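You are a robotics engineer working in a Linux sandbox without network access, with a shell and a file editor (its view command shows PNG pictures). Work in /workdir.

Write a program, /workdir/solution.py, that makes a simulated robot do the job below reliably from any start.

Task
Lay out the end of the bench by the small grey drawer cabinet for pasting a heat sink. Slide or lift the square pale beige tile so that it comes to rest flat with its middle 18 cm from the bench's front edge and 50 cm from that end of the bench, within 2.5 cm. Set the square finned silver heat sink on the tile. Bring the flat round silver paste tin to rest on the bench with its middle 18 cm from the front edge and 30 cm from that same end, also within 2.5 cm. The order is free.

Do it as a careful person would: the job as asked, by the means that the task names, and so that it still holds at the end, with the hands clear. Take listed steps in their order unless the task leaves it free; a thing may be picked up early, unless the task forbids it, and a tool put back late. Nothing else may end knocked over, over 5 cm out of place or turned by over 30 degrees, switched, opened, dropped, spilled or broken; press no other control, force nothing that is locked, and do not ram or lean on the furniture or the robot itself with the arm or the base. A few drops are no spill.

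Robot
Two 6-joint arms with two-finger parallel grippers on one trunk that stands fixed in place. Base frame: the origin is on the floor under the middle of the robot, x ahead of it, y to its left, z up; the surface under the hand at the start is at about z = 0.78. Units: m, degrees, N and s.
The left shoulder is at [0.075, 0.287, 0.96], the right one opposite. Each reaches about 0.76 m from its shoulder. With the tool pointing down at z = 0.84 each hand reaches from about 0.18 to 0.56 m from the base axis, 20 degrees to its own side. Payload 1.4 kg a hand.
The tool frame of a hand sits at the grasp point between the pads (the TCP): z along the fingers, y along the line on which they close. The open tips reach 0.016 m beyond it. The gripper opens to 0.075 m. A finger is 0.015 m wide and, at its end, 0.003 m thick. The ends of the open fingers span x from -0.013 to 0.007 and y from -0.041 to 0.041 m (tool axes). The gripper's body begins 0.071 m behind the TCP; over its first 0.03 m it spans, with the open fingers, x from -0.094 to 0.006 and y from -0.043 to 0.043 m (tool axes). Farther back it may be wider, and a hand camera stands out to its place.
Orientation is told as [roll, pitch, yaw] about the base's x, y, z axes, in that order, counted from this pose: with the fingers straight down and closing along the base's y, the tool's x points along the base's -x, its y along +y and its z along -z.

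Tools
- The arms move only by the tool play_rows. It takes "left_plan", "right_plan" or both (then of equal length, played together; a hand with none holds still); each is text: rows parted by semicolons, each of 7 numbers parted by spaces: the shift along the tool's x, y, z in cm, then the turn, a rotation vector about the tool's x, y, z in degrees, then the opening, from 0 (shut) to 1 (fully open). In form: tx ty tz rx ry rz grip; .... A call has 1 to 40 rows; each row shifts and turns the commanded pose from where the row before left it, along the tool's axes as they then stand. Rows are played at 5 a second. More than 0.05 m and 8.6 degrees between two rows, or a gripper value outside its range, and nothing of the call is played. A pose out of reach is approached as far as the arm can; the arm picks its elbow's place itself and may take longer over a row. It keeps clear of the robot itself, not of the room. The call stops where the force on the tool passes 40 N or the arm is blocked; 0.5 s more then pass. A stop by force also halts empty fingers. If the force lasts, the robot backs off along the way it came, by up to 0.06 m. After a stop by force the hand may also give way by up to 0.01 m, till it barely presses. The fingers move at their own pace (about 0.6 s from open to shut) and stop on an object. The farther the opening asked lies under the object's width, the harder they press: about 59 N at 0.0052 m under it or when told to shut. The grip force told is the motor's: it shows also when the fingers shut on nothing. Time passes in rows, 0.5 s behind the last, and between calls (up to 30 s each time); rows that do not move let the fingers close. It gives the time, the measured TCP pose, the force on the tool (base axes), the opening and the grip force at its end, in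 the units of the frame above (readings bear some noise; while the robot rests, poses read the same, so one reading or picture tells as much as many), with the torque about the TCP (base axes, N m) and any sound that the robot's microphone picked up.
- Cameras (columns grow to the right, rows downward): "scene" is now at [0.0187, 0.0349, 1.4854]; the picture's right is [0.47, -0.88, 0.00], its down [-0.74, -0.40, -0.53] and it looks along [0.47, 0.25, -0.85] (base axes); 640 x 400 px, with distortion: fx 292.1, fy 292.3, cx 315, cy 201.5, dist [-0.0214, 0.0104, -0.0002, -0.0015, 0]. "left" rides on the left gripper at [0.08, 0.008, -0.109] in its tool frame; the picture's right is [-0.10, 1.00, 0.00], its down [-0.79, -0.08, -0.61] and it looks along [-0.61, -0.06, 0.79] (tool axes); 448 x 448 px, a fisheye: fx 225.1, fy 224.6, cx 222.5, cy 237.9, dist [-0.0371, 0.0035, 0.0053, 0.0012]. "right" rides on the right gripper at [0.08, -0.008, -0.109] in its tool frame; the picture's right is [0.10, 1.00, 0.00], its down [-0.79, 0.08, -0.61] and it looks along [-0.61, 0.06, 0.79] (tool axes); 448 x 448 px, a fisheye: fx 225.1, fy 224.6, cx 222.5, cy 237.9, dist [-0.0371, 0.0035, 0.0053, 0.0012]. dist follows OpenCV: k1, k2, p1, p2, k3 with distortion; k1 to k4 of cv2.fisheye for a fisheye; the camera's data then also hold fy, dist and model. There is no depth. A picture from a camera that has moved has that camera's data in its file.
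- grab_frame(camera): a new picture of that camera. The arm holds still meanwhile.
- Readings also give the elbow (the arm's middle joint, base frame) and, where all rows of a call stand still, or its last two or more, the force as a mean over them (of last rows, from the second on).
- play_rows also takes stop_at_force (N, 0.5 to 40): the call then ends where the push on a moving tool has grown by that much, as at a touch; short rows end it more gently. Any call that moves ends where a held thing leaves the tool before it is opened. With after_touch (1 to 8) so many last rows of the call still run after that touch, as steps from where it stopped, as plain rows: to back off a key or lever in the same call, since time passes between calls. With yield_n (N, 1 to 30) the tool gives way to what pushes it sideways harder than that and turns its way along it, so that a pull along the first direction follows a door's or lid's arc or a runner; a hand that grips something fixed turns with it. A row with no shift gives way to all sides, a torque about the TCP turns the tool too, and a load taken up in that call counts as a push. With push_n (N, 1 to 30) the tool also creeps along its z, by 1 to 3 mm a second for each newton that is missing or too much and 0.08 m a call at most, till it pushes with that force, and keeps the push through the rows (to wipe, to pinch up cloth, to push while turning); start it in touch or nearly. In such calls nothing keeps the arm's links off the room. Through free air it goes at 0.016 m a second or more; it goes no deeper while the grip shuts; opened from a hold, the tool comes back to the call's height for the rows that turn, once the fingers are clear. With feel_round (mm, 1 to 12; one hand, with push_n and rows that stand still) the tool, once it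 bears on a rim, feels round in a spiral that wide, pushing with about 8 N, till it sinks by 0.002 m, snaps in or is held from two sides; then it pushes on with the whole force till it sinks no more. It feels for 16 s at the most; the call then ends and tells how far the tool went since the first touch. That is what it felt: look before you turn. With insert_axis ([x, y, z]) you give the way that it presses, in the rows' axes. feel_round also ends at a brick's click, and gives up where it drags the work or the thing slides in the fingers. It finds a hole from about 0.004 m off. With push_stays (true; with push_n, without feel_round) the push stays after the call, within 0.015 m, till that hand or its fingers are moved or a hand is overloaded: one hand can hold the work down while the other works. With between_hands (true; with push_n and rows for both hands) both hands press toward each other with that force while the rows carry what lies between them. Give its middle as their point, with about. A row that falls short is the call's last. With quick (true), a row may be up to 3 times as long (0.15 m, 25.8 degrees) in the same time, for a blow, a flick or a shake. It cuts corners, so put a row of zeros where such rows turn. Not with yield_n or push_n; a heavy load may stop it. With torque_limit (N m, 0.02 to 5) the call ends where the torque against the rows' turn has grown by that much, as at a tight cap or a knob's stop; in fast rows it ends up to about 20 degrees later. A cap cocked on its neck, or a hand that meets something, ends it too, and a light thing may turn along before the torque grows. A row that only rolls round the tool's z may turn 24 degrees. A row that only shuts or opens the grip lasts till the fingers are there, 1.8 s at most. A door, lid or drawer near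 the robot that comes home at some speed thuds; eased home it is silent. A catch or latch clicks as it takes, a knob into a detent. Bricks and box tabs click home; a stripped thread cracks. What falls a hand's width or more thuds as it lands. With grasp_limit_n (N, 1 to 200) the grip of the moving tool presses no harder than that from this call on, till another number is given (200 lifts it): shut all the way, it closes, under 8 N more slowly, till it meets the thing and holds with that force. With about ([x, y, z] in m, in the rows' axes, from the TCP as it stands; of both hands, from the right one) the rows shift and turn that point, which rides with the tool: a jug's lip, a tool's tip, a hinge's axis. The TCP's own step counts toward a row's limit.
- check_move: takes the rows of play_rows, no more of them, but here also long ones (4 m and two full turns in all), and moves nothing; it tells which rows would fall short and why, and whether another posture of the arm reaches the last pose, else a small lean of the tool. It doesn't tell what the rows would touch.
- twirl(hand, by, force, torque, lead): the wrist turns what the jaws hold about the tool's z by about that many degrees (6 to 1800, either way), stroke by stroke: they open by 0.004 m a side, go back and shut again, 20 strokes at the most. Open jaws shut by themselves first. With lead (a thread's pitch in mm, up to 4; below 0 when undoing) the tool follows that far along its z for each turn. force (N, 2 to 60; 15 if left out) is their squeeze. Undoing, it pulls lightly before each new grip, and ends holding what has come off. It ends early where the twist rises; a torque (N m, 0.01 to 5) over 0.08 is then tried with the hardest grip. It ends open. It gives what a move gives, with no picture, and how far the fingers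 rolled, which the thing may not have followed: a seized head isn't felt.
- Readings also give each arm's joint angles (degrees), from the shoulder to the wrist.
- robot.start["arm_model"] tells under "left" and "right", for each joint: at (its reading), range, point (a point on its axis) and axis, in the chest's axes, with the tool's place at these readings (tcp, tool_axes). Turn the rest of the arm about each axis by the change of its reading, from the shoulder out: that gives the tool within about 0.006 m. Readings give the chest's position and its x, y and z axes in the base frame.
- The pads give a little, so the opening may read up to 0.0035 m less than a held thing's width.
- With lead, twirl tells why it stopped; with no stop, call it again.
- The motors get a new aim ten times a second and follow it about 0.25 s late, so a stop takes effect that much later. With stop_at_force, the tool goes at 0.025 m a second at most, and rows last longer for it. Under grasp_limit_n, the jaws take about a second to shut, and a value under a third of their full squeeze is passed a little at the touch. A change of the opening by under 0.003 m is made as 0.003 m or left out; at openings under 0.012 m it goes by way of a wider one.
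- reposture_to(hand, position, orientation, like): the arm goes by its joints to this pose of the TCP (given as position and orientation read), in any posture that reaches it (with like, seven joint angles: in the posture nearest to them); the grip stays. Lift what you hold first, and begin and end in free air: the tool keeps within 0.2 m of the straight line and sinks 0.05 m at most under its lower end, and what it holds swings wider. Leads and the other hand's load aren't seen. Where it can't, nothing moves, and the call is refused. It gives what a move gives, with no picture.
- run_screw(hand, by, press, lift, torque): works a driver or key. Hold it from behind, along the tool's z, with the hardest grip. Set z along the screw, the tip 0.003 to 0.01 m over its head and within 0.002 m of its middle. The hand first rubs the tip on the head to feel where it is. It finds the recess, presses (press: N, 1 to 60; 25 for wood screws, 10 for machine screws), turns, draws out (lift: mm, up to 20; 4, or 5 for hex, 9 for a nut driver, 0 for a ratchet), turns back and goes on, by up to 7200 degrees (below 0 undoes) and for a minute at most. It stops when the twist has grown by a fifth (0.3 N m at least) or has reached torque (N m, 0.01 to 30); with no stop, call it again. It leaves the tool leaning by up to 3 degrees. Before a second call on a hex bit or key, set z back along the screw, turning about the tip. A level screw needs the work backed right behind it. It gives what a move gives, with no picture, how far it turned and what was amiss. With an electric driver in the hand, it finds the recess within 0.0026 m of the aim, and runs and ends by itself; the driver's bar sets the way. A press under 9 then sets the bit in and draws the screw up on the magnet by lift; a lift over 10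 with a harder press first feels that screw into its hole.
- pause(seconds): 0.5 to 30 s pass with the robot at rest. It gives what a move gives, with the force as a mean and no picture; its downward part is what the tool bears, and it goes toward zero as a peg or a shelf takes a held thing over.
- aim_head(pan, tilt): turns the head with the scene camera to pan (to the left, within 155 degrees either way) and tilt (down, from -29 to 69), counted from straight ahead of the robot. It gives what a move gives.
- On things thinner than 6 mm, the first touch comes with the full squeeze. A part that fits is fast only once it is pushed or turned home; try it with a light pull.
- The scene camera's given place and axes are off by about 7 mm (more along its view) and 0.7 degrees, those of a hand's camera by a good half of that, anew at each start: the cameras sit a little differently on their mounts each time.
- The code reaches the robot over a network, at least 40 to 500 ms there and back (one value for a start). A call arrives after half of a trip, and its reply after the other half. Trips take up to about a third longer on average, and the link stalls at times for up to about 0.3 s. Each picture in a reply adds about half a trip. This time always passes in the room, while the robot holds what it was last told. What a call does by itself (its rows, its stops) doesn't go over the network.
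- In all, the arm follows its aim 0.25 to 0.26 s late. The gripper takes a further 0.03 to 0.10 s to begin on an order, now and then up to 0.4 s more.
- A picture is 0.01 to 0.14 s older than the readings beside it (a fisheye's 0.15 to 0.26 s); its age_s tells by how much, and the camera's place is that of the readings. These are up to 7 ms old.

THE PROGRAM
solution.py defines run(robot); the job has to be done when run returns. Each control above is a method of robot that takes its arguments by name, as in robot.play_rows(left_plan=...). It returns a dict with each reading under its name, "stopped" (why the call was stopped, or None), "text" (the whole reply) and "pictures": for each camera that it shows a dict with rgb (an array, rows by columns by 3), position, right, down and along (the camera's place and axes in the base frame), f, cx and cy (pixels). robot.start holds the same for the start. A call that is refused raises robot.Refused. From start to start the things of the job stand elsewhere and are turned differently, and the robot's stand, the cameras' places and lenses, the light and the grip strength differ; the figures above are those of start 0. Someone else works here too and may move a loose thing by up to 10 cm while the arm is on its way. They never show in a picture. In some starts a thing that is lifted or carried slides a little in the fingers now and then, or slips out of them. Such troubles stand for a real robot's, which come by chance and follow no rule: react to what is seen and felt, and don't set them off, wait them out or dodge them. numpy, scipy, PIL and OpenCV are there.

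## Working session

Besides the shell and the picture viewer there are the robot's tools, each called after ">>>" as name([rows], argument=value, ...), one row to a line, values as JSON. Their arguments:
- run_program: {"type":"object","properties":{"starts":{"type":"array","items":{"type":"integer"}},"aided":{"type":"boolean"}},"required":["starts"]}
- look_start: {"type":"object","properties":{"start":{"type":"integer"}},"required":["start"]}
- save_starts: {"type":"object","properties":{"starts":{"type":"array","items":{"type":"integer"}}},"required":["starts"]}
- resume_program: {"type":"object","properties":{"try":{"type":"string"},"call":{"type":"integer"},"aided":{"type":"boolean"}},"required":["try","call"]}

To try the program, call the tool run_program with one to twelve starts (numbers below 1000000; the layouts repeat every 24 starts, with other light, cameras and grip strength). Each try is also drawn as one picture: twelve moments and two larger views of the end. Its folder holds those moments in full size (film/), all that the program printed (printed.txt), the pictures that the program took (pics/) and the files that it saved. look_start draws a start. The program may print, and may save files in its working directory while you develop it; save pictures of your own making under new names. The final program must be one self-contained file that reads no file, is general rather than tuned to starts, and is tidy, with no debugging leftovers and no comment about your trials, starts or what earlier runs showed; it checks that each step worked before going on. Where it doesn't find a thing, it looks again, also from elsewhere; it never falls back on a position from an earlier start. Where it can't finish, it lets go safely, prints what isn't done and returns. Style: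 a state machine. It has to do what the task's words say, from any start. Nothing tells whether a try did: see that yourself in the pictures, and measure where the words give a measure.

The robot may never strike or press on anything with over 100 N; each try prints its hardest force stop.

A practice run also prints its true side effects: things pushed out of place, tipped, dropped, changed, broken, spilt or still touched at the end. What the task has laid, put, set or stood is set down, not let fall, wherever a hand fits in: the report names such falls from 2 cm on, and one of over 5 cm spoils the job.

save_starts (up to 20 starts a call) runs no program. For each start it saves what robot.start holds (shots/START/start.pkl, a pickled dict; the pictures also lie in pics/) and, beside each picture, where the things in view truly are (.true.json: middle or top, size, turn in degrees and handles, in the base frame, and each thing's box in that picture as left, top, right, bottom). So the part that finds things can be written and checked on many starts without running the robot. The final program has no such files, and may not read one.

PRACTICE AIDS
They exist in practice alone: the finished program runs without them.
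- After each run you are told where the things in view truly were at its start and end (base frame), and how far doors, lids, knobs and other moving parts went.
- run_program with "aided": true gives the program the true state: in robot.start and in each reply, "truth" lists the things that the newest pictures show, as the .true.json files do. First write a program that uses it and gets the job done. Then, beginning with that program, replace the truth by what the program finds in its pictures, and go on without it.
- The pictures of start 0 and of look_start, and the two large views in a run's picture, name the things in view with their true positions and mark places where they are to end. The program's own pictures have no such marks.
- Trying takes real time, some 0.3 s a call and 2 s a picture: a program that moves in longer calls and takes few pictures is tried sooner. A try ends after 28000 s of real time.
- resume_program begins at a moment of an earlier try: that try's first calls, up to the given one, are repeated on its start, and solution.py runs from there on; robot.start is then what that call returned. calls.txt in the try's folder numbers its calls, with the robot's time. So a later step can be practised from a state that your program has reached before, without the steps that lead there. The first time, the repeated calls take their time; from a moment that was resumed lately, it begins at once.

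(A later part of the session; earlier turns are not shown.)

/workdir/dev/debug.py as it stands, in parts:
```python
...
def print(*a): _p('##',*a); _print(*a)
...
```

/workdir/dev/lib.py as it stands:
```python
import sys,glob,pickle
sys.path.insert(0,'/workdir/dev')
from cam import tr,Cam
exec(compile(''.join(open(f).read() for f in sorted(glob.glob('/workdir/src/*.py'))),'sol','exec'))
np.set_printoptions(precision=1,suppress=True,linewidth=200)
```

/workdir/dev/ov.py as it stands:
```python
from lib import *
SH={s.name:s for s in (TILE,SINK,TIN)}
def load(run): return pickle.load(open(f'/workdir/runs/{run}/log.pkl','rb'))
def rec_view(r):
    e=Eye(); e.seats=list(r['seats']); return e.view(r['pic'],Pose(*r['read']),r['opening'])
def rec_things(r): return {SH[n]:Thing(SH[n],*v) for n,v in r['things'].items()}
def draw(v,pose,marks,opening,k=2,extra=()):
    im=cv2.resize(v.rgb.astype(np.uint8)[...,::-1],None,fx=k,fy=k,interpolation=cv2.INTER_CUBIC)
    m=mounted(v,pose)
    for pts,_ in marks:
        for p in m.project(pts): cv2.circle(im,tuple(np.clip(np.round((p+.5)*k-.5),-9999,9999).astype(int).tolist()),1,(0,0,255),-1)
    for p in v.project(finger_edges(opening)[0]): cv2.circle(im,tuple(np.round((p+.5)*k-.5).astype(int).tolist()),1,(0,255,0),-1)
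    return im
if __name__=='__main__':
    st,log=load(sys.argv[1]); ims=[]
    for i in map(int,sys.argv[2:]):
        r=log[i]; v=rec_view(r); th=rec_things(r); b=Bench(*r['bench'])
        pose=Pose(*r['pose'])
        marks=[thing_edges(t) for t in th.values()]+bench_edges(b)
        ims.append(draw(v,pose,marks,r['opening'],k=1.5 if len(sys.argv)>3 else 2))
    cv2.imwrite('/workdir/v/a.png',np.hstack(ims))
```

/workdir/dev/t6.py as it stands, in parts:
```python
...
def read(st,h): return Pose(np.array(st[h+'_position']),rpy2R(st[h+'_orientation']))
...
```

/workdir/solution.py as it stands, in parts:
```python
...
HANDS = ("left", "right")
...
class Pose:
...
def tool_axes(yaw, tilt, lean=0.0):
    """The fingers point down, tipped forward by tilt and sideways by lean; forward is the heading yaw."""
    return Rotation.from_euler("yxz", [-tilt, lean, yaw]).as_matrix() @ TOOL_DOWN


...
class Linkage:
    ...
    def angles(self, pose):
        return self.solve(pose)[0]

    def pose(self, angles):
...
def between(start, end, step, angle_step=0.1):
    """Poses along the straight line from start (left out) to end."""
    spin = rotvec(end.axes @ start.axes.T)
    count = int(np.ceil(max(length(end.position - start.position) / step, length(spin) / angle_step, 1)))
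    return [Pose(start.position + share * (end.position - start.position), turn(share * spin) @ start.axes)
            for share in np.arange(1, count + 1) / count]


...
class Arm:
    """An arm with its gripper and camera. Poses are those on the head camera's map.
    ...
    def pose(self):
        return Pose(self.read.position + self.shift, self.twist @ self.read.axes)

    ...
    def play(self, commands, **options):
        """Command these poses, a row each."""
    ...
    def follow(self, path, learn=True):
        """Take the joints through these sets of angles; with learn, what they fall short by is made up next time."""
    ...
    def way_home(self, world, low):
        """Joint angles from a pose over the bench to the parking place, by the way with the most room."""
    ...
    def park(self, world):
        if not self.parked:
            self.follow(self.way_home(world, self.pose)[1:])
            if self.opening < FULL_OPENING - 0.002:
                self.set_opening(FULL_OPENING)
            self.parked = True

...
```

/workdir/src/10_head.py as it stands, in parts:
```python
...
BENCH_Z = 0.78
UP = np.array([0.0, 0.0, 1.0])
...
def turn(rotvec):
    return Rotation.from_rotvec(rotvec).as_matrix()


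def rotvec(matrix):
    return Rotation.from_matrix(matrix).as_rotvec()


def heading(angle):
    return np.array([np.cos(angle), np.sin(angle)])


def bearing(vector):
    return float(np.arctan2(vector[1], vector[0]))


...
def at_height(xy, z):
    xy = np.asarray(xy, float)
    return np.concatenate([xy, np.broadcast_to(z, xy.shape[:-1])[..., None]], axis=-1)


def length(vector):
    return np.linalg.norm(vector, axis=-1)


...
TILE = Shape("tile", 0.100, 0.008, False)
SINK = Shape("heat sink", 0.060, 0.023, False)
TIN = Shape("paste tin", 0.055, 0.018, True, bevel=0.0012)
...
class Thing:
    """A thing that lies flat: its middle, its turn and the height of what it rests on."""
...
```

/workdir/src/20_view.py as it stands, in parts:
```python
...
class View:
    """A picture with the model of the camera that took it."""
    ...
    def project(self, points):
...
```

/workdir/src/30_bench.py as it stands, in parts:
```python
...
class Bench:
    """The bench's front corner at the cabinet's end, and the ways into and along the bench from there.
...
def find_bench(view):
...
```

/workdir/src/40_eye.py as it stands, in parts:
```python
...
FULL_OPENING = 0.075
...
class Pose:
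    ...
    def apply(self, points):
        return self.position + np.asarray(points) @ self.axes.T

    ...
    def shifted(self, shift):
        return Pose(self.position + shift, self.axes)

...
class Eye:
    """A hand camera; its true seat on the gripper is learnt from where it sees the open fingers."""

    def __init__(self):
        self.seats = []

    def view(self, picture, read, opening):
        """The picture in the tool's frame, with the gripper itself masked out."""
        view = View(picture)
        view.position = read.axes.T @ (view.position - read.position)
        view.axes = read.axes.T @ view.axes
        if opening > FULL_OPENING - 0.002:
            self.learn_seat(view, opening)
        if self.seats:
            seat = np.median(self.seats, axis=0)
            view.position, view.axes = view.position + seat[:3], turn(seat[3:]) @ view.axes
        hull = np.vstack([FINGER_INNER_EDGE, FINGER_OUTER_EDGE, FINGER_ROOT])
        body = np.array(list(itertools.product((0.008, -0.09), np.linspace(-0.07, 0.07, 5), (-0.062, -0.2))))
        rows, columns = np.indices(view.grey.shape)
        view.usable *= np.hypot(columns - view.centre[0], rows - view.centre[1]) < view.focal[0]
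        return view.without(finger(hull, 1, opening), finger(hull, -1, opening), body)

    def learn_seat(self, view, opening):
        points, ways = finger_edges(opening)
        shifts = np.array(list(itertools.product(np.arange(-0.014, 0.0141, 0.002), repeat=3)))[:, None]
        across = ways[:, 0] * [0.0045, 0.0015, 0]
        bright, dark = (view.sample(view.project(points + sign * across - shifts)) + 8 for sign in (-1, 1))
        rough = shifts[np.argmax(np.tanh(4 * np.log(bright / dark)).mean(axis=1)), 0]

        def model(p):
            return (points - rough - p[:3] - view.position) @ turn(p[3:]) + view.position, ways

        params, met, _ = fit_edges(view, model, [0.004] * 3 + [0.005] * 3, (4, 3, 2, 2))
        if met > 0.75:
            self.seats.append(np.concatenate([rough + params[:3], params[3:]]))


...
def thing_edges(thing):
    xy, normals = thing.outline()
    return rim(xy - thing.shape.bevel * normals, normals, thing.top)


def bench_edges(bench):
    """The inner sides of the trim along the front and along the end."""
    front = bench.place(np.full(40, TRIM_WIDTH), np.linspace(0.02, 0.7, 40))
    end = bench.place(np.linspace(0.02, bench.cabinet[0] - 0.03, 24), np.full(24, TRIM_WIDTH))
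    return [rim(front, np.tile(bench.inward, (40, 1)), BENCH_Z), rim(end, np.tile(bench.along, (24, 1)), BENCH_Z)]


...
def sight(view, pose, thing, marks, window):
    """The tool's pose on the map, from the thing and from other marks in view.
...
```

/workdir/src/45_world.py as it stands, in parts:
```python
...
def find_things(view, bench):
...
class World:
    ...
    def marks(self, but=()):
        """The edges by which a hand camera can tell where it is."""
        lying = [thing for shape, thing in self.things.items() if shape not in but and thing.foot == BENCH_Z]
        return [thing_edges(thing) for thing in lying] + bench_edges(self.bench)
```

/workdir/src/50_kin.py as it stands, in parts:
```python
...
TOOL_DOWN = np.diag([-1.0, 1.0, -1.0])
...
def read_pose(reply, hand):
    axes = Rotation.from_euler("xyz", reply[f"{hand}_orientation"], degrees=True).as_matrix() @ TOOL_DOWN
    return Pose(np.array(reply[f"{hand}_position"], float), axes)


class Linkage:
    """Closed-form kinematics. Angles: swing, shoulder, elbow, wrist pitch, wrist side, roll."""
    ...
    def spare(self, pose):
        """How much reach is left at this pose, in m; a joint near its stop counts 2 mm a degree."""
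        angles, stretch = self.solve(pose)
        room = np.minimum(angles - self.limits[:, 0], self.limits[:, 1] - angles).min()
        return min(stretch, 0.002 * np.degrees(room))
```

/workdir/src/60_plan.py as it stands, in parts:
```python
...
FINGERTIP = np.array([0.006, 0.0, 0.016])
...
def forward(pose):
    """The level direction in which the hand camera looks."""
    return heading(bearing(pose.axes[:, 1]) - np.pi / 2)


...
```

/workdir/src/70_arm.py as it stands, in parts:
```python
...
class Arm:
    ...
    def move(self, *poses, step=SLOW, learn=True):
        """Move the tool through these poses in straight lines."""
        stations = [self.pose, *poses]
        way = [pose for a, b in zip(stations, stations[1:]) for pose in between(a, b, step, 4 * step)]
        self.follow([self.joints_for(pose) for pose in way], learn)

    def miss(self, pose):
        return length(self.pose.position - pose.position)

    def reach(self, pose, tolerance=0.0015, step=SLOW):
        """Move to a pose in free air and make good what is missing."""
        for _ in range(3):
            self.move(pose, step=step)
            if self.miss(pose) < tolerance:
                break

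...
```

View /workdir/v/a.png

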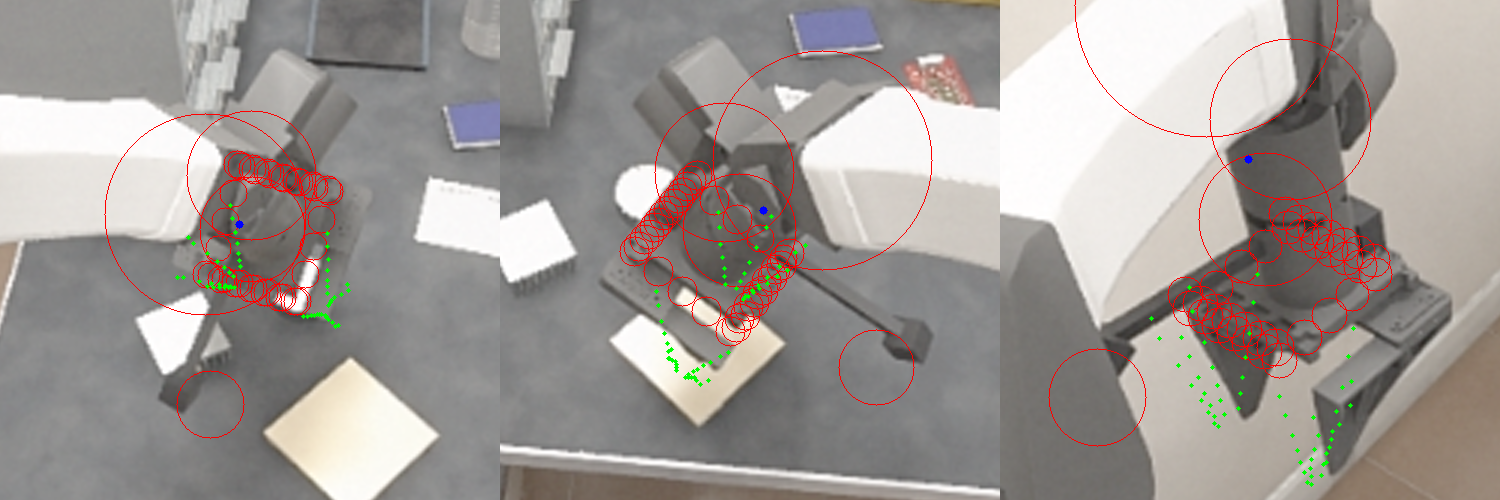

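```bash
cd /workdir; cat > dev/e6.py <<'EOF'

def run(robot):
    import pickle
    arms={h:Arm(robot,h) for h in HANDS}; out=[]
    for a in arms.values(): a.park(None)
    for h,p,yaw,tilt in (('right',(0.323,0.108,0.87),113,11),('right',(0.436,-0.21,0.87),-74,8),('left',(0.5,0.2,0.87),0,40)):
        a=arms[h]; c=Pose(np.array(p),tool_axes(np.radians(yaw),np.radians(tilt)))
        a.follow(a.way_home(None,c)[::-1])
        q=a.link.angles(c)
        for d in (0,1,2,3,4,3,2,1,0,-1,-2,-3,-2,-1,0,3,-3,0):
            g=a.link.pose(q+np.radians(d)*np.array([1,1,-1,1,1,1]))
            a.play(between(a.command,g,0.01,0.05)+[g])
            out.append((h,d,np.degrees(a.link.angles(g)),np.degrees(a.link.angles(a.read))))
        a.park(None)
    pickle.dump(out,open('log.pkl','wb'))
EOF
cat src/*.py dev/e6.py > solution.py
```

```text
(no output)
```

>>> run_program(starts=[27], aided=true)

```text
start 27: the program ran to its end; ended at 116 s after 62 calls; force stops 0; side effects: none; picture: runs/010_start27/film.png
truly, at the start (base frame, m): ceramic tile middle [0.333, 0.068, 0.784], turned 138.0 degrees; repair bench middle [0.884, -1.01, 0.39], turned -180.0 degrees; spare heat sink middle [0.439, 0.304, 0.791], turned -25.0 degrees; thermal paste tin middle [0.454, 0.177, 0.789], turned -54.0 degrees; top left small parts cabinet drawer middle [0.605, 0.27, 1.028], slid to 0.0 (shut 0.0, open 0.125); second left small parts cabinet drawer middle [0.605, 0.27, 0.955], slid to 0.0 (shut 0.0, open 0.125); job card middle [0.575, -0.06, 0.78], turned -99.0 degrees; third left small parts cabinet drawer middle [0.605, 0.27, 0.882], slid to 0.0 (shut 0.0, open 0.125); grey block battery middle [0.555, -0.238, 0.803], turned -172.0 degrees; bottom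 left small parts cabinet drawer middle [0.605, 0.27, 0.809], slid to 0.0 (shut 0.0, open 0.125); button board middle [0.63, -0.17, 0.786], turned -163.0 degrees; top second small parts cabinet drawer middle [0.702, 0.27, 1.028], slid to 0.0 (shut 0.0, open 0.125); second second small parts cabinet drawer middle [0.702, 0.27, 0.955], slid to 0.0 (shut 0.0, open 0.125); purple block battery middle [0.618, -0.288, 0.803], turned 142.0 degrees; green block battery middle [0.655, -0.245, 0.803], turned -155.0 degrees; ink pad middle [0.69, -0.07, 0.785], turned -167.0 degrees
truly, at the end (base frame, m): ceramic tile middle [0.333, 0.068, 0.784], turned 138.0 degrees; repair bench middle [0.884, -1.01, 0.39], turned -180.0 degrees; spare heat sink middle [0.439, 0.304, 0.791], turned -25.0 degrees; thermal paste tin middle [0.454, 0.177, 0.789], turned -54.0 degrees; top left small parts cabinet drawer middle [0.605, 0.27, 1.028], slid to 0.0 (shut 0.0, open 0.125); second left small parts cabinet drawer middle [0.605, 0.27, 0.955], slid to 0.0 (shut 0.0, open 0.125); third left small parts cabinet drawer middle [0.605, 0.27, 0.882], slid to 0.0 (shut 0.0, open 0.125); spare capacitor middle [0.61, 0.231, 0.872], turned 171.0 degrees; grey block battery middle [0.555, -0.238, 0.803], turned -172.0 degrees
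truly, parts that move: top left small parts cabinet drawer slides from 0 (shut) to 125 (open) mm: 0 at the start, 0 to 0 on the way, 0 at the end; second left small parts cabinet drawer slides from 0 (shut) to 125 (open) mm: 0 at the start, 0 to 0 on the way, 0 at the end; third left small parts cabinet drawer slides from 0 (shut) to 125 (open) mm: 0 at the start, 0 to 0 on the way, 0 at the end; bottom left small parts cabinet drawer slides from 0 (shut) to 125 (open) mm: 0 at the start, 0 to 0 on the way, 0 at the end; top second small parts cabinet drawer slides from 0 (shut) to 125 (open) mm: 0 at the start, 0 to 0 on the way, 0 at the end; second second small parts cabinet drawer slides from 0 (shut) to 125 (open) mm: 0 at the start, 0 to 0 on the way, 0 at the end; third second small parts cabinet drawer slides from 0 (shut) to 125 (open) mm: 0 at the start, 0 to 0 on the way, 0 at the end; bottom second small parts cabinet drawer slides from 0 (shut) to 125 (open) mm: 0 at the start, 0 to 0 on the way, 0 at the end
```

```bash
cd /workdir/dev; python3 - <<'EOF'
import pickle,numpy as np
np.set_printoptions(precision=2,suppress=True,linewidth=200)
out=pickle.load(open('/workdir/runs/010_start27/log.pkl','rb'))
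for k in range(3): print(out[18*k][0],out[18*k][2])
for i in range(18):
    print('%2d'%out[i][1],*[ '|'+' '.join('%5.2f'%v for v in (out[i+18*k][3]-out[i+18*k][2])) for k in range(3)])
EOF
```

```text
right [ 58.31  36.7  -37.25 -83.03   8.96 -54.18]
right [ 10.47  61.29 -78.98 -71.54  -7.96  84.42]
left [-15.22  69.22 -98.55 -21.67   9.71 -11.77]
 0 |-0.06  0.32 -0.51  0.10  0.31 -0.27 | 0.13 -0.27  0.02  0.05 -0.02 -0.04 | 0.35  0.04 -0.55  0.26 -0.24  0.30
 1 |-0.27 -0.29 -0.43  0.28 -0.17 -0.59 |-0.18 -0.65  0.10  0.03 -0.36 -0.55 |-0.09 -0.66 -0.00 -0.15 -0.36 -0.12
 2 |-0.05 -0.38 -0.96  0.48 -0.46 -0.49 |-0.25 -0.89  0.52 -0.27 -0.41 -0.41 | 0.06 -0.86  0.24 -0.15 -0.72 -0.32
 3 | 0.10 -0.75 -0.44  0.05 -0.61 -0.34 |-0.12 -0.77  0.37 -0.38 -0.69 -0.55 |-0.05 -0.88  0.19  0.01 -0.46 -0.14
 4 | 0.01 -0.67 -0.60  0.12 -0.59 -0.36 |-0.09 -0.78  0.75 -0.59 -0.50 -0.46 | 0.02 -1.16  0.45 -0.31 -0.59 -0.28
 3 | 0.18 -0.08 -0.18  0.02  0.22  0.10 | 0.16  0.07 -0.06  0.03  0.13 -0.10 | 0.43  0.03 -0.55  0.20  0.14  0.40
 2 | 0.15  0.80 -0.93  0.53  0.35  0.14 |-0.00  0.56 -0.44  0.33  0.64  0.06 | 0.23  0.59 -0.79  0.63  0.27  0.43
 1 | 0.19  1.11 -1.11  0.88  0.36  0.20 | 0.05  0.41 -0.14  0.14  0.40  0.28 | 0.49  0.63 -0.63  0.21  0.32  0.40
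 0 | 0.20  0.84 -0.70  0.41  0.34  0.29 | 0.28  0.35  0.06 -0.06  0.13  0.33 | 0.23  0.67 -0.90  0.69  0.32  0.40
-1 | 0.14  1.44 -1.52  0.76  0.25  0.30 | 0.22  0.71 -0.63  0.22  0.32  0.14 | 0.28  0.68 -0.70  0.40  0.10  0.10
-2 | 0.08  0.83 -0.59  0.18  0.53  0.38 |-0.05  0.54 -0.14 -0.04  0.67  0.05 | 0.22  0.97 -0.88  0.40  0.20  0.03
-3 | 0.11  0.31  0.46 -0.22  0.53  0.21 | 0.19  0.33  0.02 -0.10  0.14  0.05 | 0.19  0.91 -1.22  0.69  0.41  0.15
-2 |-0.21 -0.11 -0.51  0.25 -0.27 -0.40 |-0.17 -0.59  0.54 -0.35 -0.38 -0.49 |-0.30 -0.08 -0.13 -0.09  0.04 -0.29
-1 |-0.17 -0.24 -1.28  0.65 -0.39 -0.51 |-0.31 -0.76  0.60 -0.38 -0.20 -0.44 |-0.07 -0.54 -0.09 -0.31 -0.50 -0.01
 0 |-0.07 -0.27 -1.45  0.92 -0.30 -0.49 |-0.26 -0.88  0.51 -0.28 -0.37 -0.75 |-0.26 -0.54  0.07 -0.41 -0.26 -0.42
 3 |-0.08 -0.94 -0.02 -0.15 -0.51 -0.51 |-0.19 -0.71  0.21 -0.12 -0.39 -0.32 |-0.36 -0.90  0.58 -0.60 -0.39 -0.40
-3 | 0.18  0.74  0.02 -0.13  0.24  0.40 | 0.34  0.68 -0.75  0.34  0.27  0.49 | 0.20  0.46 -0.16 -0.01  0.26  0.31
 0 |-0.17 -0.62 -0.67 -0.06 -0.52 -0.66 | 0.01 -0.48 -0.09 -0.14 -0.47 -0.28 |-0.35 -0.70  0.32 -0.33 -0.04 -0.62
```

```bash
cd /workdir/dev; python3 - <<'EOF'
from lib import *
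np.set_printoptions(precision=2)
for d in sorted(glob.glob('/workdir/runs/008_*')):
    st,out=pickle.load(open(d+'/log.pkl','rb'))
    for h in HANDS:
        L=Linkage(st,h); rows=[o for o in out if o[0]==h]
        M=np.degrees([L.angles(read_pose(o[3],h)) for o in rows]); J=np.array([o[3][h+'_joint angles'] for o in rows])[:,[0,1,3,4,5,6]]
        C=np.degrees([L.angles(Pose(*o[1])) for o in rows])
        s=np.sign([np.corrcoef(M[:,j],J[:,j])[0,1] for j in range(6)]); D=M-J*s
        print(h,s,D.mean(0),D.std(0))
        J2=J*s+D.mean(0)
        from scipy.optimize import least_squares
        res=[]
        for j in range(6):
            def f(q): return np.clip(J2[:-1,j],C[1:,j]+q[1]-q[0],C[1:,j]+q[1]+q[0])-J2[1:,j]
            r=least_squares(f,[0.3,0]); res.append([*r.x,np.std(r.fun)])
        print(np.array(res).T)
print(st['arm_model']['left'])
EOF
```

```text
left [-1. -1. -1. -1.  1. -1.] [  0.01  89.99  13.78 -13.77 -90.     0.  ] [0.03 0.04 0.05 0.06 0.05 0.04]
[[ 0.23  0.66  0.44  0.33  0.38  0.31]
 [-0.08 -0.05 -0.27  0.17  0.06 -0.05]
 [ 0.1   0.14  0.14  0.19  0.17  0.13]]
right [ 1. -1. -1. -1. -1.  1.] [  0.01  89.94  13.83 -13.78  89.99   0.02] [0.04 0.05 0.07 0.06 0.05 0.04]
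[[ 0.23  0.69  0.51  0.49  0.31  0.33]
 [-0.08 -0.21  0.03  0.02 -0.1  -0.04]
 [ 0.11  0.11  0.16  0.19  0.12  0.1 ]]
left [-1. -1. -1. -1.  1. -1.] [ -0.01  90.03  13.72 -13.76 -89.99  -0.01] [0.04 0.05 0.06 0.07 0.05 0.05]
[[ 0.24  0.67  0.49  0.36  0.32  0.37]
 [-0.04 -0.03 -0.22  0.12  0.02 -0.09]
 [ 0.09  0.18  0.16  0.18  0.11  0.15]]
right [ 1. -1. -1. -1. -1.  1.] [ -0.01  89.99  13.76 -13.76  90.    -0.  ] [0.03 0.04 0.06 0.06 0.04 0.04]
[[ 0.24  0.61  0.54  0.42  0.33  0.25]
 [-0.01 -0.26  0.04 -0.07 -0.18 -0.09]
 [ 0.1   0.12  0.17  0.2   0.12  0.12]]
{'at': [30.19, 14.09, 0.0, 85.85, 80.12, 89.73, 29.96], 'range': [[-148.0, 173.0], [-88.0, 118.0], [0.0, 0.0], [2.0, 175.0], [-88.0, 88.0], [2.0, 178.0], [-118.0, 118.0]], 'point': [[0.06, 0.3, -0.0409], [0.0773, 0.2899, 0.0], [0.0773, 0.2899, 0.0], [0.1328, 0.2576, 0.2561], [0.3504, 0.1311, 0.2729], [0.3845, 0.1112, 0.1988], [0.3502, 0.131, 0.1636]], 'axis': [[0.0, 0.0, -1.0], [0.5029, 0.8644, 0.0], [0.0, 0.0, 0.0], [0.5029, 0.8644, 0.0], [0.5029, 0.8644, 0.0], [0.8644, -0.5029, -0.001], [0.0032, 0.0035, 1.0]], 'slides': [False, False, False, False, False, False, False], 'tcp': [0.3058, 0.1307, 0.0327], 'tool_axes': [[-1.0, 0.0041, 0.0032], [0.0041, 1.0, -0.0035], [-0.0032, -0.0035, -1.0]]}
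```

```bash
cd /workdir/dev; cat > simarm.py <<'EOF'
from lib import *
class Sim:
    Refused=KeyError
    def __init__(s,st,rng,hand):
        s.start=st; s.rng=rng; s.L=Linkage(st,hand); s.h=np.radians([0.24,0.68,0.5,0.4,0.35,0.32])*rng.uniform(0.8,1.25,6); s.b=np.radians(rng.normal(size=6)*[0.06,0.15,0.2,0.1,0.1,0.08]); s.hand=hand
        s.C=read_pose(st,hand); s.M=s.L.angles(s.C); s.n=0
    def play_rows(s,**kw):
        s.n+=1
        for row in kw[s.hand+'_plan'].split(';'):
            v=np.array(row.split(),float)
            s.C=Pose(s.C.apply(v[:3]/100),s.C.axes@turn(np.radians(v[3:6])))
            if np.abs(v[:6]).max()>0:
                c=s.L.angles(Pose(s.C.position+s.rng.normal(size=3)*0.00055,turn(s.rng.normal(size=3)*0.002)@s.C.axes))
                s.M=np.clip(s.M,c+s.b-s.h,c+s.b+s.h)
        p=s.L.pose(s.M)
        return {s.hand+'_position':p.position,s.hand+'_orientation':Rotation.from_matrix(p.axes@TOOL_DOWN).as_euler('xyz',degrees=True),s.hand+'_opening':0.075,'stopped':None}
st,_=pickle.load(open('/workdir/runs/009_start27/log.pkl','rb'))
def test(ArmC,N=60):
  for h,p,yaw,tilt in (('right',(0.323,0.108,0.80),113,11),('right',(0.436,-0.21,0.80),-74,8),('left',(0.5,0.2,0.80),0,40)):
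    E=[];n=[]
    for k in range(N):
        rng=np.random.default_rng(k); s=Sim(st,rng,h); a=ArmC(s,h); a.park(None)
        c=Pose(np.array(p),tool_axes(np.radians(yaw),np.radians(tilt))); hov=c.shifted(UP*0.02); far=hov.shifted(at_height(-0.05*forward(c),0.035))
        a.follow(a.way_home(None,far)[::-1]); a.shift+=rng.normal(size=3)*0.004; n0=s.n
        a.reach(hov,0.003,step=0.012); e0=a.pose.position-hov.position; a.shift+=rng.normal(size=3)*0.0015
        if a.miss(hov)>0.003: a.reach(hov,0.003)
        e1=a.pose.position-hov.position
        a.move(c); E.append([*e0,*e1,*(a.pose.position-c.position)]); n.append(s.n-n0)
    E=np.array(E)*1e3; print(h,'rms',np.sqrt((E**2).mean(0)),'max',np.abs(E).max(0),'calls',np.mean(n))
if __name__=='__main__': test(Arm)
EOF
python3 simarm.py
```

```text
right rms [1.1 1.  0.9 1.2 1.1 1.1 0.9 1.2 1.6] max [2.8 2.6 2.5 2.6 2.5 2.7 2.  2.9 5.3] calls 2.45
right rms [1.1 0.8 1.  1.  0.9 1.2 1.  0.7 1.1] max [2.5 1.6 2.6 2.2 2.4 2.5 3.8 2.2 2.8] calls 2.6333333333333333
left rms [1.2 0.9 1.  1.  1.  1.2 1.2 0.8 1.5] max [2.8 1.9 2.5 2.4 2.7 2.5 3.1 2.1 4.8] calls 2.6666666666666665
```

```bash
cd /workdir/dev; python3 - <<'EOF'
from ov import *
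st,log=load('009_start27')
L=Linkage(st,'right')
for i,r in enumerate(log[:34]):
    if r['cam']=='right' and (i<5 or i>17): print(i,np.degrees(L.angles(Pose(*r['read']))),'%.1f'%(L.spare(Pose(*r['read']))*1e3),'%.1f'%(L.spare(Pose(*r['pose']))*1e3),r['read'][0]*1e3)
EOF
```

```text
1 [ 56.4  45.  -56.2 -74.7   7.  -57. ] 54.1 54.1 [321.2  63.4 852.9]
2 [ 59.5  22.8 -25.5 -89.    5.9 -55. ] 12.7 41.8 [320.9 106.6 808.1]
3 [ 59.2  22.  -22.  -91.4   6.  -55.3] 9.5 41.4 [324.9 108.1 816.7]
4 [ 59.2  22.3 -23.2 -90.6   6.2 -55.4] 10.6 44.0 [324.  106.9 813.4]
18 [ 59.2  22.6 -22.9 -91.1   6.2 -55.5] 10.3 41.7 [323.7 107.2 817.3]
19 [ 59.1  22.4 -26.7 -86.6   6.1 -55.4] 14.0 47.2 [325.2 108.  798.6]
20 [ 57.3  27.1 -35.9 -80.8   8.2 -57.3] 25.1 59.2 [331.7  98.3 797.9]
21 [ 55.7  29.4 -40.5 -79.5   6.5 -59.1] 31.8 65.6 [342.1  79.5 798. ]
22 [ 53.5  31.7 -45.  -77.7   6.8 -61.3] 39.3 74.5 [351.3  62.5 797.5]
23 [ 50.8  33.5 -48.6 -77.4   6.2 -64. ] 45.8 75.2 [363.5  37.7 797.2]
24 [ 48.6  36.7 -54.6 -73.6   7.8 -66. ] 56.4 82.2 [368.9  24.1 796.7]
25 [ 46.   38.2 -57.4 -73.5   6.7 -68.8] 56.6 81.2 [379.5   0.2 796.8]
26 [ 43.4  40.  -60.8 -71.8   7.5 -71.3] 59.8 84.5 [387.7 -17.6 796.3]
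27 [ 40.3  41.1 -63.1 -71.7   6.6 -74.1] 60.1 84.2 [398.9 -42.7 796. ]
28 [ 37.5  43.  -66.4 -70.1   8.1 -77.3] 63.4 87.4 [405.1 -59.7 795.9]
29 [ 35.1  44.  -68.5 -69.7   7.  -80.1] 64.0 81.6 [411.9 -81.2 795.6]
30 [ 31.8  44.6 -69.9 -70.1   6.1 -83.6] 63.3 74.1 [ 420.7 -106.8  795.4]
31 [ 31.2  44.7 -69.8 -70.2   7.5 -84.1] 63.1 73.6 [ 421.1 -107.2  795.4]
32 [ 31.1  44.7 -69.9 -70.1   7.5 -84.4] 63.2 72.9 [ 421.2 -107.8  795.1]
33 [ 30.9  44.9 -70.2 -69.8   7.8 -83.6] 63.8 74.6 [ 421.3 -108.7  795.2]
```

```bash
cd /workdir/dev; python3 - <<'EOF'
from ov import *
import lib
fe=lib.fit_edges; last={}
def spy(*a): r=fe(*a); last['met']=r[1]; last['p']=r[0]; return r
lib.fit_edges=spy
def seat(pic,rd):
    e=Eye(); e.view(pic,rd,0.075); return '%.2f %s'%(last['met'],(e.seats[0][:3]*1e3) if e.seats else '')
for s in range(24):
    st=pickle.load(open(f'/workdir/shots/{s}/start.pkl','rb'))
    print(s,[seat(st['pictures'][h],read_pose(st,h)) for h in HANDS])
st,log=load('009_start27')
print([seat(st['pictures'][h],read_pose(st,h)) for h in HANDS])
print([r['cam'][0]+seat(r['pic'],Pose(*r['read'])) for r in log[::3] if r['cam']!='scene'])
EOF
```

```text
0 ['0.95 [-0.2 -1.8 -0.2]', '0.93 [-1.7 -2.1  2.7]']
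1 ['0.80 [-1.2  3.2 -1.3]', '0.87 [ 4.9 -4.1  0.4]']
2 ['0.86 [ 4.7  0.3 -3.9]', '0.99 [ 4.4 -0.2 -3.6]']
3 ['0.92 [ 2.3  1.7 -0.7]', '0.99 [ 4.1  3.5 -4.8]']
4 ['0.86 [-1.8  2.   5.2]', '0.93 [0.1 0.  1. ]']
5 ['0.93 [ 0.8 -0.2 -2. ]', '0.99 [-3.4  6.7  2. ]']
6 ['0.92 [-7.3 -0.8 -0.1]', '0.95 [ 2.6  0.2 -5.4]']
7 ['0.87 [-4.4 -0.9 -3.7]', '0.99 [-1.3  2.1  1.6]']
8 ['0.96 [ 3.8 -0.1 -2. ]', '0.98 [ 4.3  0.1 -1.2]']
9 ['0.93 [ 6.3  0.3 -9. ]', '0.97 [2.6 1.9 1.4]']
10 ['0.92 [-4.   3.5  2. ]', '0.98 [-2.   2.3 -0.9]']
11 ['0.97 [-7.3 -4.7  0.7]', '0.98 [-1.6  2.2  3.1]']
12 ['0.89 [-5.4  2.9  4.3]', '0.93 [ 1.1 -1.5 -3.7]']
13 ['0.91 [ 0.9 -5.3 -0.2]', '0.92 [ 0.3 -1.6 -2.8]']
14 ['0.95 [ 0.5 -3.7  5. ]', '0.91 [-1.1 -4.6 -1.7]']
15 ['0.86 [ 3.8 -1.4 -1.2]', '0.93 [ 6.4 -5.3 -5.8]']
16 ['0.96 [ 4.8  3.9 -9. ]', '0.94 [-3.  -1.4  5.4]']
17 ['0.95 [ 5.5  3.5 -9. ]', '0.99 [ 2.1  3.  -1.4]']
18 ['0.98 [ 0.9 -2.6 -3.9]', '0.95 [-1.6 -1.  -2.9]']
19 ['0.94 [-0.6  3.5  4.3]', '0.96 [-6.3 -4.   7.8]']
20 ['0.93 [0.4 3.1 1.9]', '0.99 [-3.3  1.1  6.9]']
21 ['0.88 [ 4.9  7.4 -7.7]', '0.99 [0.6 2.3 1.3]']
22 ['0.91 [-7.5  0.5  9.8]', '0.95 [-2.3 -4.3  6.9]']
23 ['0.90 [ 6.2  0.8 -3.7]', '0.97 [-4.   1.4 -0.3]']
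['0.89 [-2.3  2.7 -1.5]', '0.98 [-0.3 -2.6 -3.9]']
['r0.48 ', 'r0.59 ', 'r0.50 ', 'r0.44 ', 'r0.50 ', 'r0.42 ', 'r0.36 ', 'r0.42 ', 'r0.45 ', 'r0.47 ', 'r0.77 [-0.5 -2.2 -3.2]', 'r0.70 ']
```

```bash
cd /workdir; python3 - <<'EOF'
import re
p='src/40_eye.py'; s=open(p).read()
s=s.replace('''    def __init__(self):
        self.seats = []
''','''    def __init__(self):
        self.seat, self.certainty = np.zeros(6), 0.5
''')
s=s.replace('''        if opening > FULL_OPENING - 0.002:
            self.learn_seat(view, opening)
        if self.seats:
            seat = np.median(self.seats, axis=0)
            view.position, view.axes = view.position + seat[:3], turn(seat[3:]) @ view.axes
''','''        if opening > FULL_OPENING - 0.002 and self.certainty < 0.9:
            self.learn_seat(view, opening)
        view.position, view.axes = view.position + self.seat[:3], turn(self.seat[3:]) @ view.axes
''')
s=s.replace('''        if met > 0.75:
            self.seats.append(np.concatenate([rough + params[:3], params[3:]]))
''','''        if met > self.certainty:
            self.seat, self.certainty = np.concatenate([rough + params[:3], params[3:]]), met
''')
open(p,'w').write(s)
EOF
cd dev; python3 - <<'EOF'
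from ov import *
def show(tag,L,rd,p):
    q=L.angles(rd); S=turn(-UP*q[0])
    print(tag,'q',np.degrees(q),'shift',(p.position-rd.position)*1e3,'in swing',S@(p.position-rd.position)*1e3,'twist',np.degrees(S@rotvec(p.axes@rd.axes.T)))
st,log=load('009_start27')
eyes={h:Eye() for h in HANDS}; Ls={h:Linkage(st,h) for h in HANDS}
for h in HANDS: eyes[h].view(st['pictures'][h],read_pose(st,h),0.075)
for i in (1,2,19,22,25,28,31,36,37,39,41,43,44,46):
    r=log[i]; h=r['cam']
    if h=='scene': continue
    T=tr(r); bench=Bench(np.array([0.24,0.36]),np.array([1.,0]),np.array([0,-1.]),(0.313,0.165))
    th={n:Thing(sh,np.array(T[n]['centre'][:2]),np.radians(T[n]['yaw'])) for n,sh in (('tile',TILE),('sink',SINK),('tin',TIN)) if n in T}
    k='tile' if h=='right' else 'tin'; rd=Pose(*r['read']); v=eyes[h].view(r['pic'],rd,r['opening'])
    res=sight(v,rd,th[k],[thing_edges(t) for n,t in th.items() if n!=k]+bench_edges(bench),0.05)
    if res: show(f'{i} {h} {res[1]} tipz {(res[0].apply(FINGERTIP)[2]-BENCH_Z)*1e3:.1f}',Ls[h],rd,res[0])
SH={'tile':TILE,'sink':SINK,'tin':TIN}
for s in range(24,32):
    st,log=load(f'007_start{s}'); print(s)
    eyes={h:Eye() for h in HANDS}; Ls={h:Linkage(st,h) for h in HANDS}
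    for h in HANDS: eyes[h].view(st['pictures'][h],read_pose(st,h),0.075)
    T=tr([r for t,r in log if t=='scene'][0])
    bench=Bench(np.array([T['bench']['centre'][0]-0.644,T['bench']['centre'][1]+1.37]),np.array([1.,0]),np.array([0,-1.]),(0.313,0.165))
    for k,r in [x for x in log if x[0] in SH][1::2]:
        T.update(tr(r)); th={n:Thing(SH[n],np.array(T[n]['centre'][:2]),np.radians(T[n]['yaw'])) for n in SH}
        h='right' if k=='tile' else 'left'; rd=read_pose(r['state'],h); v=eyes[h].view(r['pictures'][h],rd,0.075)
        res=sight(v,rd,th[k],[thing_edges(t) for n,t in th.items() if n!=k]+bench_edges(bench),0.05)
        if res: show(f'  {k} {h} {res[1]}',Ls[h],rd,res[0])
EOF
```

```text
1 right True tipz 58.7 q [ 56.4  45.  -56.2 -74.7   7.  -57. ] shift [-13.5  13.8   2.7] in swing [ 4.  18.9  2.7] twist [ 0.8 -5.6 -2.4]
2 right True tipz 10.8 q [ 59.5  22.8 -25.5 -89.    5.9 -55. ] shift [-14.9  11.5  -0.6] in swing [ 2.4 18.7 -0.6] twist [ 0.5 -5.5 -2.6]
19 right True tipz 1.8 q [ 59.1  22.4 -26.7 -86.6   6.1 -55.4] shift [-16.6  12.6  -0.1] in swing [ 2.3 20.7 -0.1] twist [ 0.5 -5.6 -2.3]
22 right True tipz 1.9 q [ 53.5  31.7 -45.  -77.7   6.8 -61.3] shift [-15.4  15.2   1.1] in swing [ 3.1 21.4  1.1] twist [ 0.7 -5.7 -2.1]
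25 right True tipz 1.6 q [ 46.   38.2 -57.4 -73.5   6.7 -68.8] shift [-11.7  14.3   1.5] in swing [ 2.2 18.3  1.5] twist [ 0.4 -5.9 -2. ]
28 right True tipz 1.8 q [ 37.5  43.  -66.4 -70.1   8.1 -77.3] shift [-7.9 12.4  2.6] in swing [ 1.3 14.7  2.6] twist [ 0.7 -6.2 -2.2]
31 right True tipz 1.6 q [ 31.2  44.7 -69.8 -70.2   7.5 -84.1] shift [-6.  10.7  2.9] in swing [ 0.4 12.3  2.9] twist [ 0.5 -6.2 -2. ]
36 right True tipz 59.9 q [ 15.2  58.4 -79.3 -69.2  -8.3  89.6] shift [0.5 3.  6.6] in swing [1.3 2.7 6.6] twist [ 0.  -6.2 -2.4]
37 right True tipz 19.5 q [ 10.4  51.8 -78.  -67.7  -8.7  82.8] shift [1.  3.1 4.4] in swing [1.6 2.8 4.4] twist [-0.2 -6.4 -2.2]
39 right True tipz 2.2 q [  9.7  49.7 -79.  -65.6  -7.3  82.7] shift [1.2 2.2 4. ] in swing [1.6 1.9 4. ] twist [-0.5 -6.4 -2.2]
41 right True tipz 2.8 q [ 15.9  49.7 -78.8 -66.7  -7.8  88.8] shift [2.1 3.2 3.9] in swing [2.9 2.5 3.9] twist [-0.7 -6.3 -2.2]
43 left True tipz 61.6 q [-12.4  63.4 -83.5 -71.2 -10.1  97.4] shift [-2.9 -4.5 -5.7] in swing [-1.9 -5.  -5.7] twist [ 4.7 -1.3 -1.2]
44 left True tipz 16.2 q [-15.6  50.4 -72.8 -68.9 -16.5  93.6] shift [-3.5 -3.6 -8.4] in swing [-2.4 -4.4 -8.4] twist [ 1.3 -1.   1.3]
46 left True tipz 62.5 q [-11.5  62.7 -82.8 -71.3  -9.9  98.5] shift [-3.2 -3.7 -3.6] in swing [-2.4 -4.2 -3.6] twist [ 4.8 -1.8 -0.9]
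24
  sink left True q [-16.1  66.2 -96.3 -26.4   9.2 -13.4] shift [-1.7 -2.4  4. ] in swing [-0.9 -2.8  4. ] twist [-0.3 -0.7  1.2]
  tin left True q [-20.2  51.2 -62.2 -53.5   8.9 -10.1] shift [-4.8 -0.1 -1.6] in swing [-4.4 -1.8 -1.6] twist [0.4 1.  2.2]
  tile right True q [ 32.2  42.7 -52.9 -61.6   8.5 -26.4] shift [ 0.7 -4.8  0.2] in swing [-2.  -4.5  0.2] twist [ 1.8 -0.1  1. ]
25
  sink left True q [ -31.3   81.6 -116.7  -24.1   17.5  -26.7] shift [ 0.9 11.6 -9.4] in swing [-5.3 10.3 -9.4] twist [-0.2  5.5 -1.8]
  tin left True q [-35.4  64.3 -93.8 -27.5  11.8 -17. ] shift [  0.2  14.4 -10.2] in swing [ -8.1  11.9 -10.2] twist [ 0.   4.8 -2.1]
  tile right True q [ 44.8  68.  -93.4 -44.8   5.  -14.2] shift [ 5.4 -2.  -0. ] in swing [ 2.5 -5.2 -0. ] twist [-2.2 -0.6  2.8]
26
  sink left True q [-15.7  64.  -93.  -27.3   8.7 -13.1] shift [-3.  -4.9 11.2] in swing [-1.5 -5.6 11.2] twist [-1.1 -4.1  2. ]
  tin left True q [-22.3  52.1 -74.7 -33.2   4.3  -6.2] shift [-6.  -4.7 11.2] in swing [-3.8 -6.6 11.2] twist [-1.1 -4.3  1.8]
  tile right False q [ 43.9  50.6 -66.2 -54.7   5.  -15. ] shift [  1.9 -33.   -2.4] in swing [-21.5 -25.   -2.4] twist [ 2.2  1.  -2.5]
27
  sink left True q [   1.5   86.1 -122.7  -18.9   -1.4    1.3] shift [-0.2  0.8 -3. ] in swing [-0.2  0.8 -3. ] twist [2.  1.8 0.4]
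  tin left True q [ -17.8   79.2 -115.4  -19.1    1.6   -2.4] shift [-1.1  4.7 -2.5] in swing [-2.5  4.2 -2.5] twist [2.3 1.3 0.2]
  tile right True q [ 52.6  58.3 -78.5 -49.6   2.6  -6.6] shift [-11.9  13.5   8.8] in swing [ 3.4 17.7  8.8] twist [ 1.2 -5.7 -2.3]
28
  sink left True q [ -3.4  63.8 -92.9 -26.5   1.9  -2.7] shift [-1.6  1.3  9.6] in swing [-1.7  1.2  9.6] twist [ 3.9 -3.4 -3.5]
  tin left True q [-21.8  64.8 -94.8 -25.7   3.8  -5.7] shift [-2.6 -2.7  9.8] in swing [-1.4 -3.5  9.8] twist [ 4.2 -3.6 -3.5]
  tile right True q [ 29.3  49.7 -64.4 -57.6   9.8 -29.2] shift [0.9 5.6 6.6] in swing [3.5 4.5 6.6] twist [ 0.6 -4.5  3.3]
29
  sink left True q [  -3.2   75.1 -109.2  -21.8    1.4   -2.7] shift [-1.  -0.8  9.5] in swing [-0.9 -0.9  9.5] twist [ 1.8 -3.9 -0. ]
  tin left True q [ -18.9   74.6 -109.3  -20.8    2.3   -3.2] shift [-4.3 -3.6 10.9] in swing [-2.9 -4.8 10.9] twist [ 2.  -4.1  0.2]
  tile right True q [ 51.2  56.1 -75.7 -50.4   3.   -7.9] shift [3.  1.8 0.4] in swing [ 3.3 -1.2  0.4] twist [-2.7 -1.1  1.8]
30
  sink left True q [ -15.4   71.7 -104.5  -23.5    8.9  -12.9] shift [-1.6 -0.8  1.8] in swing [-1.4 -1.2  1.8] twist [-2.  -0.8  1.9]
  tin left True q [-32.5  51.6 -73.3 -34.4  10.2 -14.5] shift [-5.1  0.9 -1.6] in swing [-4.8 -1.9 -1.6] twist [-1.5 -1.6  1.7]
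  tile right True q [  46.3   80.  -109.7  -40.6    4.9  -12.9] shift [-1.3  7.1  4.7] in swing [4.2 5.9 4.7] twist [-2.1 -3.2 -0.4]
31
  sink left True q [ -17.6   73.5 -107.1  -23.     9.9  -14.7] shift [-0.   0.2 -0.2] in swing [-0.1  0.2 -0.2] twist [ 1.1  1.2 -1.9]
  tin left True q [-31.5  54.6 -78.2 -32.9   9.8 -14. ] shift [ 1.8 -0.7 -3.7] in swing [ 1.9  0.4 -3.7] twist [ 1.1  1.2 -1.7]
  tile right True q [ 44.7  49.3 -64.  -55.7   5.  -14.3] shift [-0.9 -2.5  0.3] in swing [-2.4 -1.2  0.3] twist [-1.1 -0.4 -2.9]
```

```bash
cd /workdir/dev; python3 - <<'EOF'
from lib import *
SH={'tile':TILE,'sink':SINK,'tin':TIN}
ims=[]
for s,idx in ((24,2),(29,2),(30,1)):
    st,log=pickle.load(open(f'/workdir/runs/007_start{s}/log.pkl','rb'))
    v0=View([r for t,r in log if t=='scene'][0]['pictures']['scene']); bench=find_bench(v0); th=find_things(v0,bench)
    k=['sink','tin','tile'][idx]; h='right' if k=='tile' else 'left'
    r=[r for t,r in log if t==k][1]; s2=[r for t,r in log if t=='scene2'][idx]
    e=Eye(); e.view(st['pictures'][h],read_pose(st,h),0.075); rd=read_pose(r['state'],h)
    p,ok=sight(e.view(r['pictures'][h],rd,0.075),rd,th[SH[k]],World(bench,th,None).marks([SH[k]]),0.05)
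    L=Linkage(st,h); v=View(s2['pictures']['scene']); K=4
    im=cv2.resize(np.clip((v.rgb/255)**0.6*255,0,255).astype(np.uint8)[...,::-1],None,fx=K,fy=K,interpolation=cv2.INTER_CUBIC)
    c=p.apply(L.wrist); side=at_height(heading(bearing(c-L.base)+np.pi/2),0.); out=np.cross(p.axes[:,2],side); out/=length(out); neck=np.cross(out,side)
    def dot(P,col,r=2): cv2.circle(im,tuple(((v.project(P)+.5)*K).astype(int).tolist()),r,col,-1)
    for d in (0.05,0.10):
        for a in np.linspace(0,6.28,30): dot(c+d*out+0.03*(np.cos(a)*side+np.sin(a)*neck),(0,0,255))
    dot(c,(255,0,0),4)
    for x in itertools.product((0.006,-0.094),(-0.066,0.066,-0.043,0.043),(-0.071,)): dot(p.apply(x),(0,255,0),3)
    dot(p.apply([0.08,0,-0.109]),(0,255,255),3)
    u=(v.project(p.apply([-0.03,0,-0.14]))*K).astype(int)
    im=cv2.copyMakeBorder(im,300,300,300,300,0); ims.append(im[u[1]+30:u[1]+570,u[0]+30:u[0]+570])
cv2.imwrite('/workdir/v/a.png',np.hstack(ims))
EOF
```

```text
(no output)
```

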